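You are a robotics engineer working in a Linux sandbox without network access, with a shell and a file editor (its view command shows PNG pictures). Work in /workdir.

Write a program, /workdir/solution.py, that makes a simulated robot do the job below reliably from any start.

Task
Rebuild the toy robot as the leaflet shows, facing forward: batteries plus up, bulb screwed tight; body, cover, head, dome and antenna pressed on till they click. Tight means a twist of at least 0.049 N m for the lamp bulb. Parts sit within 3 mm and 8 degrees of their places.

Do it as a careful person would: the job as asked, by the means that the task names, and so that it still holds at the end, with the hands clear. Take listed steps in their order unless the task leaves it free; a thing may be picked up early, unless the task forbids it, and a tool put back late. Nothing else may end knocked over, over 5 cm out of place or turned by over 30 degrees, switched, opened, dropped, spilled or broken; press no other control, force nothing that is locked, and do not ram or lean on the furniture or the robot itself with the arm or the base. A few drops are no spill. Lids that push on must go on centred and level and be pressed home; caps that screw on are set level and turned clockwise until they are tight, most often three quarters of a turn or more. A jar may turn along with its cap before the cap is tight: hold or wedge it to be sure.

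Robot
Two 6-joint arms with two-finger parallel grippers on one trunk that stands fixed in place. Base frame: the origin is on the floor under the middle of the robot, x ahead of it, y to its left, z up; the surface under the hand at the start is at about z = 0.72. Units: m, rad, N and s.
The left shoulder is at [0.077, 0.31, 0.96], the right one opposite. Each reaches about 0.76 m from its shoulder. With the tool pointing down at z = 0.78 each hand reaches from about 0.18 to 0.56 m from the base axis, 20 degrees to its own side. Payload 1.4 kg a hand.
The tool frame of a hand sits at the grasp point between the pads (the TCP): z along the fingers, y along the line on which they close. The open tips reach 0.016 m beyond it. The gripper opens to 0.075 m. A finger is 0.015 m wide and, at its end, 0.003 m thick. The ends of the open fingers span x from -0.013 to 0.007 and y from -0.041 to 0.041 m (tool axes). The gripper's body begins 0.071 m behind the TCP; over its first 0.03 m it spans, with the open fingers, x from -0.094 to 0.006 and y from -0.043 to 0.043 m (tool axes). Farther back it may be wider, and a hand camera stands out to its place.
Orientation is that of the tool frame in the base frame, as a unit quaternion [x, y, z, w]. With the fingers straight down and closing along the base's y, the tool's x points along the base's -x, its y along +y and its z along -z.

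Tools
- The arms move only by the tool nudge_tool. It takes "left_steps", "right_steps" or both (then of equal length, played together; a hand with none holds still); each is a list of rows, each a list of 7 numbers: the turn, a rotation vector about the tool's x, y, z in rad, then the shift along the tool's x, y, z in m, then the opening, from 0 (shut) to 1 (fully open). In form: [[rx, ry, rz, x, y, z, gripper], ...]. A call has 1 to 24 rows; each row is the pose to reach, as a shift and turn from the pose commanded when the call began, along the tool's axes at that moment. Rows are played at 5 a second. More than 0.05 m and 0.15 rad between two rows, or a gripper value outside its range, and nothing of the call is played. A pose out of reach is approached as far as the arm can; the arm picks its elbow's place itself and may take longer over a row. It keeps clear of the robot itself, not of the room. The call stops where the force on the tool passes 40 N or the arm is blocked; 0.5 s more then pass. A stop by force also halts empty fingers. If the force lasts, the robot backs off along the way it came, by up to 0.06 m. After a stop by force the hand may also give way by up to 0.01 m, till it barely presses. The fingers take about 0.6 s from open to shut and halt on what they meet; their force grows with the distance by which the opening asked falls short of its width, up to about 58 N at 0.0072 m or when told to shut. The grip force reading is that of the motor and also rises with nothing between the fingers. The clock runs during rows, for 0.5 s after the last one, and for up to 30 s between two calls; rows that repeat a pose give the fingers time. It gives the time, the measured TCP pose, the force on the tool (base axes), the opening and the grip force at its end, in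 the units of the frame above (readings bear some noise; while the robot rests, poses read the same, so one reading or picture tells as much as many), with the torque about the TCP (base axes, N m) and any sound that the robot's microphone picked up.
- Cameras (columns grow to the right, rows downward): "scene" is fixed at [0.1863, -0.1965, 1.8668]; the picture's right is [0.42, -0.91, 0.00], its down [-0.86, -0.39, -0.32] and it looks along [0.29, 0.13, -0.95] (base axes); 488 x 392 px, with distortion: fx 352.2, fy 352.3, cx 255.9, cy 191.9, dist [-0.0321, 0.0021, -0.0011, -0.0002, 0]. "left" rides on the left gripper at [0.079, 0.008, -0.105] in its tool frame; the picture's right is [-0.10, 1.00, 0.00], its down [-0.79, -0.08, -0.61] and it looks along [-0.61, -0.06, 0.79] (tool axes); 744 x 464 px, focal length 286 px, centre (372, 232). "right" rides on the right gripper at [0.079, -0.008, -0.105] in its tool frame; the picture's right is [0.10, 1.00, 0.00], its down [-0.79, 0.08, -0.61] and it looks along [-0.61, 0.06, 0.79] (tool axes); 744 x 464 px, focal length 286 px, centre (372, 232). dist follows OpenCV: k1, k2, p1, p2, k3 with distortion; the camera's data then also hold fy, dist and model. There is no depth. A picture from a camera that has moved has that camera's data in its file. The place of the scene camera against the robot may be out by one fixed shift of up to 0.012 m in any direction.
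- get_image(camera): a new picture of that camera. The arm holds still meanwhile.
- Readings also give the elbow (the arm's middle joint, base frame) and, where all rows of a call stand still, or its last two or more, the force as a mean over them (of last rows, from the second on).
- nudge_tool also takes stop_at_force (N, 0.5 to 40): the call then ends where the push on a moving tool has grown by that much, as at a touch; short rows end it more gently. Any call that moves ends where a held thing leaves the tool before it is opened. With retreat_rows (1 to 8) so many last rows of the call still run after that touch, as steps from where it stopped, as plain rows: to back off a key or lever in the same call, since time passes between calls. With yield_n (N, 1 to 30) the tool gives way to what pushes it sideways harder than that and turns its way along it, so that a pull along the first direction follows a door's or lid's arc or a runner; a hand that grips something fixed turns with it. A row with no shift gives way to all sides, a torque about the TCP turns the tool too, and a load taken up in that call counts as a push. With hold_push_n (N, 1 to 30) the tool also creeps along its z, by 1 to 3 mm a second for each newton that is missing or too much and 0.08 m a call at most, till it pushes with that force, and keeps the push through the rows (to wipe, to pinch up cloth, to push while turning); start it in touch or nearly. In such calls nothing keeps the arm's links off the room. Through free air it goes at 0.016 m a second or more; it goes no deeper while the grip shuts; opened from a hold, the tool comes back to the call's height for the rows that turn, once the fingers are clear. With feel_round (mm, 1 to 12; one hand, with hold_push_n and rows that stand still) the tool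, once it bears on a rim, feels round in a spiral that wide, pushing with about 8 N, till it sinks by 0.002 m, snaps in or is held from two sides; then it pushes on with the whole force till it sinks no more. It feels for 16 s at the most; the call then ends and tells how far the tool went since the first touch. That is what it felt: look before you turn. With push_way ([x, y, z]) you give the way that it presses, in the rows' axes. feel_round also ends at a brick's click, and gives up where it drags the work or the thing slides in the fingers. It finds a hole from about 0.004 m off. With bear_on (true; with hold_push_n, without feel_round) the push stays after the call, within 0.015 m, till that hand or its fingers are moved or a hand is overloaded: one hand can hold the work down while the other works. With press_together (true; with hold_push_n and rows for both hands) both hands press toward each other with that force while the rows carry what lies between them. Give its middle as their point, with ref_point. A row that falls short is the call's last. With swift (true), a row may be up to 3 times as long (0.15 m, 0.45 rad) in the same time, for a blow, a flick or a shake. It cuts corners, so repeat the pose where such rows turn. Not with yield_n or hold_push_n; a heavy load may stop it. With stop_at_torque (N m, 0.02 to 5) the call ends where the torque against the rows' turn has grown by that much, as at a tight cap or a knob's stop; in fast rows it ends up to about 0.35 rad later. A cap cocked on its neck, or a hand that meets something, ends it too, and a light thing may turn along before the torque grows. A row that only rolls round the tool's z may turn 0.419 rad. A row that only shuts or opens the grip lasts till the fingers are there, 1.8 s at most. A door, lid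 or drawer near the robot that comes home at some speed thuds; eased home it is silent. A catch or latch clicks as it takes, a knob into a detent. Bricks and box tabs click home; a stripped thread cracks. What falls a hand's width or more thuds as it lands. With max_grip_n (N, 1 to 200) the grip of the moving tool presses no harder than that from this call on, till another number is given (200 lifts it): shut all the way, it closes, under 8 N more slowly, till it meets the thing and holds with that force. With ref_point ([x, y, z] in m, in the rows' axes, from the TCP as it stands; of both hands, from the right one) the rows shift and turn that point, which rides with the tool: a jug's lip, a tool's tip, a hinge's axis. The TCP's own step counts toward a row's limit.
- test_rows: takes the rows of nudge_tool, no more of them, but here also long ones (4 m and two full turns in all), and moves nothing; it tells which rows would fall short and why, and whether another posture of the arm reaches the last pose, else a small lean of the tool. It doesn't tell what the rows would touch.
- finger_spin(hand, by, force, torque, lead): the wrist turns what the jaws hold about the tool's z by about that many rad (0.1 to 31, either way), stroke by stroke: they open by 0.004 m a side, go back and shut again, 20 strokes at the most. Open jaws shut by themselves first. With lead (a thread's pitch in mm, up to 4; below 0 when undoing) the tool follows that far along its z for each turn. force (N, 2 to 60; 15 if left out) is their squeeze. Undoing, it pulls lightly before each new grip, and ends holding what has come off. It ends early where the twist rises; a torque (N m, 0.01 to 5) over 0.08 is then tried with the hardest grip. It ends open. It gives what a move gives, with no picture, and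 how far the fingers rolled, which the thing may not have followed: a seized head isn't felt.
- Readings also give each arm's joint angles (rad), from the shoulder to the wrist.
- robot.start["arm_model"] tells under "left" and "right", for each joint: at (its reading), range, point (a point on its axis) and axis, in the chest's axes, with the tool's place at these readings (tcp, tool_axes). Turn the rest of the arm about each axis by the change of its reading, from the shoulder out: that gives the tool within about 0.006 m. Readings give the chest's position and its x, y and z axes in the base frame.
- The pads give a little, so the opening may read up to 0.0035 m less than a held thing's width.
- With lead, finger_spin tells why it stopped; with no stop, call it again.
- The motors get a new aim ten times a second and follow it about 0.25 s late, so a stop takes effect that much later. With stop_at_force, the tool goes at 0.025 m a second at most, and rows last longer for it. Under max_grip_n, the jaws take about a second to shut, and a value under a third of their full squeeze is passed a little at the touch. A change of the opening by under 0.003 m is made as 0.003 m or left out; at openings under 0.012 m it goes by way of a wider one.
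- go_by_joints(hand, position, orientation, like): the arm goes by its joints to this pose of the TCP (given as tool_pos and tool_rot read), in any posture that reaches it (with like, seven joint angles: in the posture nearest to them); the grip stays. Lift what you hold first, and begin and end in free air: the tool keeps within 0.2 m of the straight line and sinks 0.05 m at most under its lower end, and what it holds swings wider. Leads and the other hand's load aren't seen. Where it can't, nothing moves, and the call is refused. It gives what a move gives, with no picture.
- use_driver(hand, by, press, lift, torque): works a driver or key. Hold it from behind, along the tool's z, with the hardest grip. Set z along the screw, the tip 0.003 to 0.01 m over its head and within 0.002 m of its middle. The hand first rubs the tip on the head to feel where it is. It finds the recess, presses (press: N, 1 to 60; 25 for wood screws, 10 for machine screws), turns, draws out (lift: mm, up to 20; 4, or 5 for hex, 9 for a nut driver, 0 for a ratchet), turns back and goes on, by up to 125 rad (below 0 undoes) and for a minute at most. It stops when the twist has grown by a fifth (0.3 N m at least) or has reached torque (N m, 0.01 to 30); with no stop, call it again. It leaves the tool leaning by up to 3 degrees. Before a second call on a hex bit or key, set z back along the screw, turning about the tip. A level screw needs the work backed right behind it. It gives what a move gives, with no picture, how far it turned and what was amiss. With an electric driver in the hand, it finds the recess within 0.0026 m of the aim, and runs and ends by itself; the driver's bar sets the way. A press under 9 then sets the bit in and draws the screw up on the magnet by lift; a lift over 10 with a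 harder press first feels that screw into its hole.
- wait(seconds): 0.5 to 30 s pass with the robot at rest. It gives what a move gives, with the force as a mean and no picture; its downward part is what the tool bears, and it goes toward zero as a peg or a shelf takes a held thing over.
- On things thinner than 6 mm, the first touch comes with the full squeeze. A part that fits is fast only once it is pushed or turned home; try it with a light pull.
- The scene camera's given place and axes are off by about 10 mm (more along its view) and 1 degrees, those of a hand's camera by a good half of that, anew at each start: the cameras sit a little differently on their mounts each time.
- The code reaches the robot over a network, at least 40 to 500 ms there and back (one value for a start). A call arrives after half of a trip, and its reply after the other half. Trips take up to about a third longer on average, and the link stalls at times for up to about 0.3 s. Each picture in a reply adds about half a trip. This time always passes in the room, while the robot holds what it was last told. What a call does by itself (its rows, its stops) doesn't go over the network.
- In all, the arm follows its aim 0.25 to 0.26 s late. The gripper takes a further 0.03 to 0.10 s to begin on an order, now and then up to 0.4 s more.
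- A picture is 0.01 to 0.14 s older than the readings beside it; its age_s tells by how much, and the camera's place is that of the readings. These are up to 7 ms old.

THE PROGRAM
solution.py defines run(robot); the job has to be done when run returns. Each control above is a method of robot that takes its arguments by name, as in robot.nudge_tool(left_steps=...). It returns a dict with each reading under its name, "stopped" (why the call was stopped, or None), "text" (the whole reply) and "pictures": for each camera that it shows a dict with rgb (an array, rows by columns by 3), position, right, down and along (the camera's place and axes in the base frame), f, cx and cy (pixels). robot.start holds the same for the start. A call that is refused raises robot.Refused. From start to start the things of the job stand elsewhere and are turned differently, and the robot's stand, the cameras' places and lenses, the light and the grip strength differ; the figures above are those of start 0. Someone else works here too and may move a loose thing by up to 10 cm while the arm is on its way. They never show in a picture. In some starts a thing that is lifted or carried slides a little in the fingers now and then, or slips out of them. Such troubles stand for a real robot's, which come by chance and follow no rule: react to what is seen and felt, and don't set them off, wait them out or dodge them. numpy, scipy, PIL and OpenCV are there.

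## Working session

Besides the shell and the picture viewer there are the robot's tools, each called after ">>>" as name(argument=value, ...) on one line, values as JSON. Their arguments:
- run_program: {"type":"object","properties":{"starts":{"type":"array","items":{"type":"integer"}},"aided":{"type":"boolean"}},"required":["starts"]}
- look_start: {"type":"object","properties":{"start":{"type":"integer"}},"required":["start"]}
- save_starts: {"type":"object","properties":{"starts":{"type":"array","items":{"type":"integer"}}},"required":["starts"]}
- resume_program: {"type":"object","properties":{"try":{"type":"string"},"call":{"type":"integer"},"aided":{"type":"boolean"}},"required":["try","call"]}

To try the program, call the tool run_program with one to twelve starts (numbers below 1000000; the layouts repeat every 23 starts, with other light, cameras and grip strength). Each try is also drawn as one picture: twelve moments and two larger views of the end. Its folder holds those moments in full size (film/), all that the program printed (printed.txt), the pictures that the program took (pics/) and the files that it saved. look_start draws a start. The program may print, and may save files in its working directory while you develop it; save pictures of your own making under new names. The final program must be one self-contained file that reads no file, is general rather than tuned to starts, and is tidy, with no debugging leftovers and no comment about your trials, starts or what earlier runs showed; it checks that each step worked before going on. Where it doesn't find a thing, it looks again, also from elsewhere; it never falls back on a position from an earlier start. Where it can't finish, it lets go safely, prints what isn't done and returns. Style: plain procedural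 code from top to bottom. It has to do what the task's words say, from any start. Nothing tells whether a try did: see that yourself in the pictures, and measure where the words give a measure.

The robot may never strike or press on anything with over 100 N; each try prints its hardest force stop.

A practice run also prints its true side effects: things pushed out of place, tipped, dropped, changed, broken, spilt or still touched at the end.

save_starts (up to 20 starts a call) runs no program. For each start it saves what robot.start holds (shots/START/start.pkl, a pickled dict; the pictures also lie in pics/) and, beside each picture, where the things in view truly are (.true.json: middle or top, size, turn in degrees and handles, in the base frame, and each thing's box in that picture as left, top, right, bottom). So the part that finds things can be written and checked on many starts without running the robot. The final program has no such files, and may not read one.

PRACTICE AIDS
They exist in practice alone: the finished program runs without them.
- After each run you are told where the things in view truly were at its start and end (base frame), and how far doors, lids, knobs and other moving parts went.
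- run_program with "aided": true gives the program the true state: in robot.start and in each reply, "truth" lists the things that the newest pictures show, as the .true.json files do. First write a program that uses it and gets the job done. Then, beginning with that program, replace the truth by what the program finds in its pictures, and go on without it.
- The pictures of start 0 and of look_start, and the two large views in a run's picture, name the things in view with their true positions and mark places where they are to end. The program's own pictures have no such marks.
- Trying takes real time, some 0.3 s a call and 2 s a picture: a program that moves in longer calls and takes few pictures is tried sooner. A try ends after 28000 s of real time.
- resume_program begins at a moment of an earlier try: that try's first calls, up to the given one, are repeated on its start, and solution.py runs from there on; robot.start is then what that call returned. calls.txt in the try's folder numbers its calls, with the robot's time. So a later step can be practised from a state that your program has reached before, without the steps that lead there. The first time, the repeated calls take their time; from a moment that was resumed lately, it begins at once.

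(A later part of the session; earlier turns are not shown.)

```bash
cd /workdir; ls; wc -l src/*.py
```

```text
__pycache__
build.py
dev
pics
runs
shots
solution.py
src
start0
tmp
   174 src/a_geometry.py
   188 src/b_shapes.py
   202 src/c_vision.py
   189 src/d_world.py
   149 src/e_room.py
   211 src/f_motion.py
   446 src/g_sight.py
   298 src/h_plan.py
   485 src/i_skills.py
   242 src/j_run.py
  2584 total
```

```bash
cd /workdir; cat src/g_sight.py
```

```text
# ---------------------------------------------------------------- Seeing where things are

UP, X, Y = (0, 0), 0, 1
WAYS = dict(  # how each kind of thing may lie: an axis, and the degrees by which it is turned about that
    rack=[UP], tray=[UP], base=[UP], body=[(X, 90), (Y, 90), (Y, -90), UP, (X, -90)], cover=[UP, (X, 90), (X, -90)],
    head=[UP, (X, 90), (X, -90), (Y, 90), (Y, -90), (X, 180)], arm=[UP, (X, 90), (X, -90), (Y, 90)],
    panel=[UP, (X, 90), (X, -90)], leg=[UP, (X, 90), (Y, 90)], battery=[UP, (X, 90)], dome=[UP, (X, 90), (X, 137), (X, 180)],
    bulb=[UP, (X, 90)], antenna=[(X, 90)])
TELLS = [  # a colour that gives a kind away, the least and most of it that shows (square mm), and the score that a fit must reach
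    ('base', 'teal', 2500, 12000, 0.62), ('body', 'red', 1500, 10000, 0.62), ('cover', 'teal', 1500, 9000, 0.6), ('head', 'red', 25, 800, 0.61),
    ('arm', 'red', 50, 900, 0.63), ('panel', 'cream', 400, 3500, 0.55), ('leg', 'stripe', 50, 1200, 0.65), ('battery', 'green', 80, 800, 0.65),
    ('dome', 'red', 60, 330, 0.62), ('dome', 'glass', 500, 2500, 0.63), ('bulb', 'orange', 70, 450, 0.5), ('antenna', 'red', 40, 220, 0.56)]
BERTHS = [  # where a kind is kept on its foam (mm)
    ('cover', 'rack', (-30, -3, 16)), ('arm', 'rack', (-75, 65, 21)), ('arm', 'rack', (30, 65, 21)), ('panel', 'tray', (52, -65, 3.5))]
ROUND = ('battery', 'bulb', 'dome', 'antenna')
FOUND, SURE = 0.62, 0.75


def lying(kind, way):
    """The pose of a thing that lies in this way on the ground, with its middle over the origin."""
    R, model = turn(way[0], way[1] * DEG), model_of(kind)
    return shift(-np.r_[apply(R, model['middle'])[:2], apply(R, model['corners'])[:, 2].min()]) @ R


def headings(kind, way, step):
    whole = step if kind in ROUND and way[1] % 180 == 0 else 180 if kind == 'leg' else 360
    return turn(2, np.arange(0, whole, step) * DEG)


@functools.cache
def lookalikes(kind):
    """The turns of a thing that change its looks only in details."""
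    cube = [pose(R, np.zeros(3)) for R in np.round(Rotation.create_group('O').as_matrix())]
    turns = dict(head=cube, body=[R for R in cube if R[1, 1]], leg=[turn(2, np.pi / 2)], battery=[turn(0, np.pi)],
                 bulb=[turn(0, np.pi)], rack=[], tray=[], dome=[], antenna=[]).get(kind, [turn(2, np.pi)])
    centre = shift(dict(head=(0, 0, 0.02), body=(0, 0, 0.035), arm=(0.0223, 0, 0)).get(kind, model_of(kind)['middle'] * [0, 0, 1]))
    return [centre @ R @ inv(centre) for R in turns if angle_of(R) > 0.1]


def evidence(found):
    return (found['score'] - 0.4) * found['shown']


def weigh_rivals(view, name, found, others, rivals):
    """Tries a fit's lookalikes, given as pairs of turn and lag. Gives the best fit and, if that is the same, the rivals still in the race."""
    prior = adjoint(shift(shape(name)['middle'])) @ spread(4, 4) @ adjoint(shift(-shape(name)['middle']))
    fits = [fit(view, shape(name), found['pose'] @ S, prior, others) for S in [np.eye(4)] + [S for S, _ in rivals]]
    lags = [lag + evidence(fits[0]) - evidence(other) for (_, lag), other in zip(rivals, fits[1:])]
    if min(lags, default=0) < -1:
        return fits[1 + np.argmin(lags)], None
    return found, [(S, lag) for (S, _), lag in zip(rivals, lags) if lag < 5 + 0.15 * evidence(fits[0])]


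def screens_for(eye, name, point, radius):
    """The grippers and the things that may hide a ball from a camera's pose."""
    screens = [(gripper_screens(round(arms[hand]['width'] / MM)), inv(where(hand)) @ eye, 1 * MM) for hand in SIDE]
    ray = point - eye[:3, 3]
    for other in known():
        to = middle_of(other) - eye[:3, 3]
        nearest = np.clip(to @ ray / (ray @ ray), 0, 1) * ray
        if other != name and np.linalg.norm(to - nearest) < radius + shape(other)['radius']:
            screens.append((shape(other)['screens'], inv(where(other)) @ eye, -0.7 * MM))
    return screens


def believe(view, model, T, J, found, coarseness=0.25):
    """Hands a fit to the filter. However many edges it rests on, it is good only to a part of a pixel."""
    point = apply(found['pose'], model['middle'])
    pixel, ray = coarseness * point[2] / view['f'], unit(apply(inv(found['pose']), np.zeros(3)) - model['middle'])
    A = adjoint(shift(model['middle']))
    floor = np.diag([model['radius'] ** -2] * 3 + [1.0] * 3)
    floor[3:, 3:] += np.outer(ray, ray) * (point[2] / model['radius']) ** 2
    soften = np.linalg.inv(np.eye(6) + found['information'] @ A @ floor @ A.T * pixel ** 2) * ramp(found['score'], 0.3, 0.8) ** 2
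    learn(J, soften @ found['information'], soften @ (found['pull'] + found['information'] @ untwist(inv(T) @ found['pose'])))


def fit_near(view, model, T, prior, others):
    """Fits a model that is expected at T, sliding it into place first where that is in doubt."""
    A = adjoint(shift(-model['middle']))
    about = A @ prior @ A.T
    scale = view['f'] / apply(T, model['middle'])[2]
    aside = scale * np.sqrt(np.trace((T[:3, :3] @ about[3:, 3:] @ T[:3, :3].T)[:2, :2]))
    turned = scale * model['radius'] * np.sqrt(np.trace(about[:3, :3]) / 6)
    starts = [T] * int(aside < 4) + [start for _, start in slide(view, model, T, 3 * aside + 4, others, 2) if aside > 1.5]
    widths = [width for width in (6, 4) if width < 2 * turned] + [2.5, 1.4, 0.8]
    return max((fit(view, model, start, prior, others, T, widths) for start in starts or [T]), key=lambda found: found['score'])


def might_move(name):
    """What has moved if a thing is not in its place, and by what covariance. A part that is home goes with the whole toy."""
    frame = frames[name]
    if frame['on'] != 'room' and frame.get('home'):
        return might_move(frame['on'])
    flat = np.array([0.02, 0.02, 1]) if frame['resting'] else np.ones(3)
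    return name, spread_about(where(name), shape(name)['middle'], 5 * flat, 5 * flat[[2, 2, 0]])


def screens_round(hand, name):
    return screens_for(where(hand + ' camera'), name, middle_of(name), shape(name)['radius'])


def sight(view, hand, name):
    """Corrects a thing's place by a picture. Gives how well it showed, or None if too little of it is in view."""
    model, frame = shape(name), frames[name]
    T, J = relative(hand + ' camera', name)
    if apply(T, model['middle'])[2] < 0.04:
        return None
    others = screens_round(hand, name)
    shown = outline(view, model, T, others)[2].sum()
    if shown < 9 or shown < 0.25 * outline(view | dict(centre=view['size'] * 5, size=view['size'] * 10), model, T)[2].sum():
        return None
    prior = J @ now['P'] @ J.T + spread(0.1, 0.1)
    found = fit_near(view, model, T, prior, others)
    if frame['on'] != 'room' and not frame.get('home'):
        found['score'] = found['edges']
    elif found['score'] < SURE and (shown > 50 or not frame.get('home')):
        mover, moved = might_move(name)
        second = fit_near(view, model, T, prior + J[:, SPAN[mover]] @ moved @ J[:, SPAN[mover]].T, others)
        if second['score'] > max(FOUND, found['score'] + max(0.07, 3 / shown)) and second['shown'] > 0.7 * shown:
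            found = second
            loosen(mover, moved * max(1, angle_of(inv(T) @ found['pose']) / (8 * DEG)) ** 2)
    frame['misses'] = (frame['misses'] + 1) * (found['score'] < 0.45)
    frame['trust'] = 0 if frame['misses'] else max(frame['trust'], quality(found))
    frame['best'] = max(frame['best'], frame['trust'])
    if frame['misses']:
        return found['score']
    if frame.get('rivals') and 'step' not in frame:
        found, frame['rivals'] = weigh_rivals(view, name, found, others, frame['rivals'])
        if frame['rivals'] is None:
            adopt(view, hand, name, found, frame['on'])
            return found['score']
    believe(view, model, T, J, found)
    rest_on_ground(name)
    return found['score']


def try_poses(name, views, poses):
    """Tries other poses of a thing against the pictures of one or both hands at once, and goes on with one that suits them clearly better."""
    model, before, results = shape(name), beliefs(), []
    screens = {hand: screens_for(where(hand + ' camera'), name, middle_of(name), 2.5 * model['radius']) for hand in views}
    eyes = {hand: inv(where(hand + ' camera')) @ where(frames[name]['on']) for hand in views}
    rough = [sum(score for hand, view in views.items() for score, _ in slide(view, model, eyes[hand] @ T, 4, screens[hand])) for T in poses]
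    for k in [None, *np.argsort(rough)[::-1][:4 + len(poses) // 150]]:
        go_back_to(*before)
        if k is not None:
            put(name, poses[k])
            loosen(name, play_in_jaws(name, 5, 2.5) if frames[name]['on'] in SIDE else spread(0.7, [0.4, 0.4, 1.5]))
        fits, P = {}, now['P'].copy()
        for widths in [(4, 2.5, 1.4)] * (k is not None) + [(2.5, 1.4, 0.8), (1.4, 0.8)]:
            now['P'] = P.copy()
            for hand, view in views.items():
                T, J = relative(hand + ' camera', name)
                fits[hand] = fit(view, model, T, J @ now['P'] @ J.T + spread(0.1, 0.1), screens[hand], None, widths)
                if fits[hand]['shown']:
                    believe(view, model, T, J, fits[hand] | dict(score=SURE))
        weights = np.minimum([found['shown'] for found in fits.values()], 60)
        score = weights @ [found['edges'] for found in fits.values()] / (weights.sum() + 4)
        results.append((score + 0.05, before) if k is None else (score, (P, *beliefs()[1:])))
    go_back_to(*max(results, key=lambda result: result[0])[1])


def other_poses(name, far):
    """Where a part may have got to, by a little or by much: between the pads if it is held, else along the way into its seat."""
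    frame = frames[name]
    if frame['on'] not in SIDE:
        return seat_of(frame['step']) @ rise(np.arange(0, ENTRY[kind_of(name)] + 2 if far else 9, 2) * MM)
    points = [TIPS + (x, 0, z) for x in np.array([-3.5, 0, 3.5]) * MM for z in np.array([-3.5, 0, 3.5]) * MM]
    if far:
        skin = apply(frame['pose'], shape(name)['skin'][:, :3])
        faces = skin[np.abs(np.abs(skin[:, 1]) - frame['width'] / 2) < 2.5 * MM] * [1, 0, 1]
        points += list(np.unique(np.round(faces / 0.006), axis=0) * 0.006)
    angles = np.arange(-180, 180, 12) if far else np.array([-7, 0, 7])
    return [shift(TIPS) @ R @ shift(-point) @ frame['pose'] for R in turn(1, angles * DEG) for point in points[::len(points) // 70 + 1]]


def sight_part(name, views, doubted=False):
    """Corrects the pose of a part that is held or has just been put in, searching ever wider if need be. Gives how well it showed at best."""
    for far in (None, False, True)[doubted:]:
        if far is not None:
            try_poses(name, views, other_poses(name, far))
        before = beliefs()
        scores = [score for hand, view in views.items() for score in [sight(view, hand, name)] if score is not None]
        if not scores or far or (min(scores) > 0.66 if far is None else max(scores) > 0.6):
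            break
        go_back_to(*before)
    frames[name]['misses'] = int(max(scores, default=1) < 0.5)
    return max(scores, default=0.0)


def ground_under(points):
    """The height of the table or of the foam under each point."""
    height = np.full(len(points), TABLE)
    for foam in set(FOAMS) & set(frames):
        height[(np.abs(apply(inv(where(foam)), points)[:, :2]) < [0.1, 0.095]).all(1)] = TABLE + 0.016
    return height


def is_sunk(name):
    """Whether a thing may be standing in a hole of a foam, or on a post."""
    return kind_of(name) in ('battery', 'panel', 'bulb', 'arm') and where(name)[2, 2] > 0.9 and ground_under(middle_of(name)[None])[0] > TABLE


def rest_on_ground(name):
    """Once a thing is seen to lie flat on the table or on foam, tells the filter that it does so exactly."""
    frame, kind, T = frames[name], kind_of(name), where(name)
    if frame['on'] != 'room' or frame['resting'] or is_sunk(name):
        return
    middle, corners = middle_of(name), apply(T, shape(name)['corners'])
    ground = np.full(1, TABLE) if name in FOAMS else ground_under(corners + 0.004 * unit(corners - middle))
    for way in WAYS[kind]:
        flat = lying(kind, way)
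        up = flat[2, :3] if kind not in ROUND else np.r_[np.linalg.norm(flat[2, :2]) * unit(T[2, :2]), flat[2, 2]]
        tilt = np.cross(T[:3, :3] @ up, [0, 0, 1])
        height = ground[0] + apply(flat, shape(name)['middle'])[2]
        if np.ptp(ground) == 0 and T[2, :3] @ up > np.cos(8 * DEG) and abs(height - middle[2]) < (0.03 if name in FOAMS else 0.008):
            wanted = shift([*middle[:2], height]) @ twist([*tilt, 0, 0, 0]) @ shift(-middle) @ T
            slack = 3 if kind in ROUND and way != UP else 0.15
            assume('room', name, wanted, shape(name)['middle'], [slack, slack, 1e3], [1e4, 1e4, 0.4])
            frame['resting'] = True


def ray_point(view, eye, pixel, height):
    """Where a pixel's ray meets a height, and at what depth."""
    ray = eye[:3, :3] @ np.r_[(pixel - view['centre']) / view['f'], 1]
    depth = (height - eye[2, 3]) / min(ray[2], -1e-6)
    return eye[:3, 3] + depth * ray, depth


def loose_patches(view, hand, colour, least, most):
    """The pixels in the middle of those patches of a colour on the table that no known thing accounts for."""
    eye, mask = where(hand + ' camera'), (view['colours'][COLOURS.index(colour)] > 128).astype(np.uint8)
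    plain = colour in ('stripe', 'glass', 'cream')
    covers = [(gripper_screens(round(arms[h]['width'] / MM)), where(h)) for h in SIDE if plain or h == hand]
    covers += [(shape(name)['screens'], where(name)) for name in known() if ('step' in frames[name] or not frames[name]['misses'])
               and (colour == 'glass' if name in FOAMS else plain or COLOURS.index(colour) in shape(name)['skin'][:, 6])]
    covers += [(shape('shop')['screens'], now['shop'])] if 'shop' in now else []
    for screens, T in covers:
        for corners in screens['corners']:
            corners = apply(inv(eye) @ T, corners)
            if corners[:, 2].min() > 0.01:
                ring = cv2.convexHull(np.round(project(view, corners)).astype(np.int32))
                cv2.polylines(cv2.fillConvexPoly(mask, ring, 0), [ring], True, 0, 7)
    mask = cv2.morphologyEx(mask, cv2.MORPH_OPEN if colour == 'glass' else cv2.MORPH_CLOSE, np.ones((13 if colour == 'stripe' else 5,) * 2, np.uint8))
    _, _, boxes, pixels = cv2.connectedComponentsWithStats(mask)
    patches = []
    for area, pixel in sorted(zip(boxes[1:, 4], pixels[1:]), key=lambda patch: -patch[0])[:40]:
        point, depth = ray_point(view, eye, pixel, TABLE + 0.025)
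        area *= (depth / view['f'] / MM) ** 2 * depth / np.linalg.norm(point - eye[:3, 3])
        if least < area < most and 0.19 < point[0] < 0.78 and abs(point[1]) < 0.68 and depth < 0.45:
            patches.append(pixel)
    return patches[:5]


def search(view, hand, name, colour, pixel, least):
    """The best fit of a thing, lying in any of its ways, that puts one of its colours on a pixel; None if none is good."""
    kind, model, eye = kind_of(name), shape(name), where(hand + ' camera')
    point, depth = ray_point(view, eye, pixel, TABLE + 0.025)
    others = screens_for(eye, name, point, 1.5 * model['radius'])
    size = model['radius'] * view['f'] / depth
    telling, tries = model['skin'][model['skin'][:, 6] == COLOURS.index(colour)], []
    for way in WAYS[kind]:
        for T in rise(TABLE + 0.008 * (kind != 'base')) @ headings(kind, way, 15) @ lying(kind, way):
            facing = np.maximum(telling[:, 3:6] @ T[:3, :3].T @ unit(eye[:3, 3] - point), 0) + 1e-6
            spot = apply(T, facing @ telling[:, :3] / facing.sum())
            tries += slide(view, model, inv(eye) @ shift(ray_point(view, eye, pixel, spot[2])[0] - spot) @ T, 0.55 * size + 4, others[:2])
    tries = sorted(tries, key=lambda pair: -pair[0])[:5]
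    tries += [(1, inv(eye) @ where(foam) @ shift(np.multiply(berth, MM))) for kept, foam, berth in BERTHS if kept == kind and foam in frames]
    fits, centre = [], shift(model['middle'])
    for score, T in tries:
        for step in (14 * DEG, 14 * DEG, 7 * DEG) * (kind in ('head', 'body', 'dome')):
            turns = [T @ centre @ turn(axis, s * step) @ inv(centre) for axis in range(3) for s in BOTH]
            score, T = max([(score, T)] + [pair for U in turns for pair in slide(view, model, U, 6, others[:2])], key=lambda pair: pair[0])
        prior = spread_about(eye @ T, model['middle'], 8, 12)
        found = fit(view, model, T, prior, others, None, [w for w in (6, 4) if w < size / 10] + [2.5, 2, 1.4, 0.8])
        points, colours, _ = skin_points(view, model, found['pose'], others, None)
        off = np.linalg.norm(project(view, apply(found['pose'], points[colours == COLOURS.index(colour)])) - pixel, axis=1)
        fits += [found] * int(off.min(initial=1e3) < 0.45 * size and quality(found) > least)
    return max(fits, key=evidence, default=None)


def search_round(view, hand, name):
    """The best fit of a thing that lies as it did, but has been shifted or turned on the table; None if none is good."""
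    model, eye, middle, tries = shape(name), where(hand + ' camera'), middle_of(name), []
    lowest = apply(where(name), model['corners'])[:, 2].min()
    others = screens_for(eye, name, middle, 0.15)
    for x, y in itertools.product(np.arange(-3, 4) * 0.033, repeat=2):
        point = middle + [x, y, 0]
        point[2] += ground_under(point[None])[0] - lowest if name not in FOAMS else 0
        depth = apply(inv(eye), point)[2]
        for R in turn(2, np.array([0, -20, 20]) * DEG)[:(1 if kind_of(name) in ('battery', 'dome') else 3) * (0.05 < depth < 0.4)]:
            tries += slide(view, model, inv(eye) @ shift(point) @ R @ shift(-middle) @ where(name), 0.022 * view['f'] / depth, others)
    fits = [fit(view, model, T, spread_about(eye @ T, model['middle'], [4, 4, 12], 10), others, None, (4, 2.5, 2, 1.4, 0.8))
            for _, T in sorted(tries, key=lambda pair: -pair[0])[:4]]
    return max([found for found in fits if quality(found) > 0.68], key=evidence, default=None)


def quality(found):
    return found['score'] * found['shown'] / (found['shown'] + 3)


def adopt(view, hand, name, found, parent='room'):
    """Takes a thing that a search has found into the filter."""
    eye, rivals = where(hand + ' camera'), [(S, 0) for S in lookalikes(kind_of(name))]
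    others = screens_for(eye, name, apply(eye @ found['pose'], shape(name)['middle']), shape(name)['radius'])
    found, left = weigh_rivals(view, name, found, others, rivals)
    enter(name, 'room', eye @ found['pose'], spread_about(eye @ found['pose'], shape(name)['middle'], 15, 40))
    frames[name].update(rivals=rivals if left is None else left, trust=quality(found), best=quality(found))
    believe(view, shape(name), *relative(hand + ' camera', name), found)
    move_onto(parent, name)
    rest_on_ground(name)
    if name == 'rack':
        now.setdefault('shop', where(name))


def credible(name, found, hand):
    """Whether a fit lies where nothing else is known to be and, unless it is very good, not far from where the thing was once clearly seen."""
    middle = apply(where(hand + ' camera') @ found['pose'], shape(name)['middle'])
    firm = [other for other in known() if other != name and ('step' in frames[other] or trust_in(other) > 0.7)]
    strayed = frames.get(name, {}).get('best', 0) > 0.7 and np.linalg.norm(middle - middle_of(name)) > 0.13
    return all(np.linalg.norm(middle - middle_of(other)) > 0.013 for other in firm) and (quality(found) > 0.7 or not strayed)


def loose(kind):
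    return [name for name in riding('room') if kind_of(name) == kind and 'step' not in frames[name]]


def spot_things(view, hand):
    """Searches a picture for all that is missing, the large things first."""
    for name in riding('room'):
        found = frames[name]['misses'] and frames[name]['best'] > 0.65 and 'step' not in frames[name] and search_round(view, hand, name)
        if found and credible(name, found, hand):
            adopt(view, hand, name, found)
    for kind, colour, least, most, score in TELLS:
        names = [name for name in PARTS if kind_of(name) == kind and (name not in frames or name in loose(kind))]
        for pixel in loose_patches(view, hand, colour, least, most) if names else []:
            name = min(names, key=trust_in)
            found = trust_in(name) < 0.72 and search(view, hand, name, colour, pixel, max(score, trust_in(name) + 0.02))
            if found and credible(name, found, hand):
                adopt(view, hand, name, found)
        for name, foam, berth in [(name, foam, berth) for kept, foam, berth in BERTHS for name in names if kept == kind]:
            if not trust_in(foam) and trust_in(name) and where(name)[2, 2] > 0.9:
                eye, T = where(hand + ' camera'), where(name) @ shift(np.multiply(berth, -MM))
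                others = screens_for(eye, foam, T[:3, 3], shape(foam)['radius'])
                found = fit_near(view, shape(foam), inv(eye) @ T, spread_about(T, np.multiply(berth, MM), 4, 6), others)
                if found['score'] > 0.7 and found['shown'] > 35:
                    adopt(view, hand, foam, found)
                    frames[name]['pose'] = where(foam) @ shift(np.multiply(berth, MM))
                    disturb(name, 4, 6)
                    sight(view, hand, name)


def trust_in(name):
    """How well a thing has shown at best; nought if it has not been found, or was not where it should have shown."""
    return frames[name]['trust'] if name in frames else 0


def take_view(hand):
    picture = now['robot'].get_image(camera=hand)['pictures'][hand]
    gain = wood_balance(picture['rgb'])
    arms[hand]['gain'] = arms[hand]['gain'] if gain is None else gain
    return make_view(picture, arms[hand]['gain'])


def look(hand, names=None):
    """Takes a picture and corrects these things' places by it, or all places, and searches it for what is missing."""
    view = take_view(hand)
    scores = {name: sight(view, hand, name) or 0.0 for name in names or known() if name in frames}
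    if names is None or 0 < scores[names[0]] < 0.45:
        spot_things(view, hand)
    return scores


def sight_fingers(view, hand):
    """Finds from the fingers in its picture how a camera sits on its hand."""
    model = finger_model(arms[hand]['width'] / MM)
    T, J = relative(hand + ' camera', hand)
    prior = J @ now['P'] @ J.T + spread(0.1, 0.1)
    starts = [pair for depth in np.arange(-15, 16, 5) * MM for pair in slide(view, model, rise(depth) @ T, 70)]
    fits = [fit(view, model, start, prior, (), T, (4, 2.5, 1.4, 0.8)) for start in [T] + [s for _, s in sorted(starts, key=lambda pair: -pair[0])[:3]]]
    found = max(fits, key=lambda f: f['edges'])
    if found['edges'] > 0.6:
        believe(view, model, T, J, found, 1.0)
    return found['edges'] > 0.6


def viewpoints(hand, points, distance, tilt, across):
    """Joint angles, the best first, for a camera to see these points from about this far and this many degrees off the vertical."""
    target, other = points.mean(0), OTHER[hand]
    grid = np.meshgrid(np.arange(-180, 180, 15), np.arange(10, 81, 10), np.array([0.88, 1, 1.15, 1.35, 1.6, 2]) * distance)
    azimuth, slope, far = (values.ravel() for values in grid)
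    gaze = shift(target) @ turn(2, azimuth * DEG) @ turn(1, np.pi - slope * DEG) @ rise(-far)
    screens = [(shape(name)['screens'], inv(where(name))) for name in known() if np.linalg.norm(middle_of(name) - target) < 0.25]
    screens += [(gripper_screens(round(arms[other]['width'] / MM)), inv(where(other)))] * bool(riding(other))
    unseen = [np.any([hidden(some, apply(T, point), apply(T, gaze[:, :3, 3]), -1.5 * MM) for some, T in screens] + [far < 0], 0) for point in points]
    cost = 2.5 * np.mean(unseen, 0) + ((slope - tilt) / 35) ** 2 + 2 * np.abs(np.log(far / distance))
    cost += 0 if across is None else 2 * (gaze[:, :3, 2] @ unit(across)) ** 2
    roll, aside = (values.ravel() for values in np.meshgrid(np.arange(-90, 91, 22.5), (-30, 0, 30)))
    eyes = gaze[:, None] @ (turn(2, (roll + 90) * DEG) @ turn(1, aside * DEG) @ turn(0, -23 * DEG))
    q = joints_for(hand, eyes.reshape(-1, 4, 4) @ inv(frames[hand + ' camera']['pose']))
    cost = (cost[:, None] + (roll / 200) ** 2 + (aside / 70) ** 2).ravel() + 0.7 * travel_of(q, arms[hand]['q'])
    return q[leeway(q) > 0.08][np.argsort(cost[leeway(q) > 0.08])]


def aim_camera(hand, points, distance, tilt, across=None, beside=None):
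    """Takes a camera to a viewpoint, looking across a given way if it can and clear of the other arm at the joint angles beside it."""
    choices = viewpoints(hand, points, distance, tilt, across)
    for _ in range(12):
        clear = []
        while len(choices) and not np.any(clear):
            choices = choices[len(clear):]
            q = choices[:80]
            gaps = [gap_to_arm(OTHER[hand], other, all_balls(hand, q)) for other in beside or []] + [gap_at(hand, q, False)] if len(q) else [[]]
            clear = np.min(gaps, 0) > 0.018
        if not np.any(clear):
            break
        choices = choices[np.argmax(clear):]
        try:
            return go(hand, choices[0], beside=beside)
        except RuntimeError:
            choices = choices[travel_of(choices, choices[0]) > 0.07]
    raise RuntimeError(f'the {hand} camera has no view of the place')


def calibrate_camera(hand):
    """Shows the camera its own fingers, at two openings, against the bare table."""
    for place in ([0.31, 0.43, 0.87], [0.29, 0.33, 0.87], [0.33, 0.5, 0.87]):
        go(hand, backward(hand, shift(np.multiply(place, [1, SIDE[hand], 1])) @ DOWN))
        seen = []
        for opening in (75, 30):
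            set_jaws(hand, opening * MM)
            seen.append(sight_fingers(take_view(hand), hand))
        set_jaws(hand, 75 * MM)
        if all(seen):
            return
    raise RuntimeError(f'the {hand} camera does not show its fingers')


def lookouts(hand, swings):
    """Joint angles from which a camera sees the middle, the far and the near part of the table, at these swings of the arm."""
    poses = []
    for out, height, lean in ((0.45, 0.90, 18), (0.53, 0.89, 32), (0.33, 0.91, 6)):
        poses += [shift(shoulder(hand) * [1, 1, 0]) @ turn(2, swing * DEG) @ shift([out, 0, height]) @ turn(1, -lean * DEG) @ DOWN for swing in swings]
        swings = swings[::-1]
    return joints_for(hand, np.array(poses))
```

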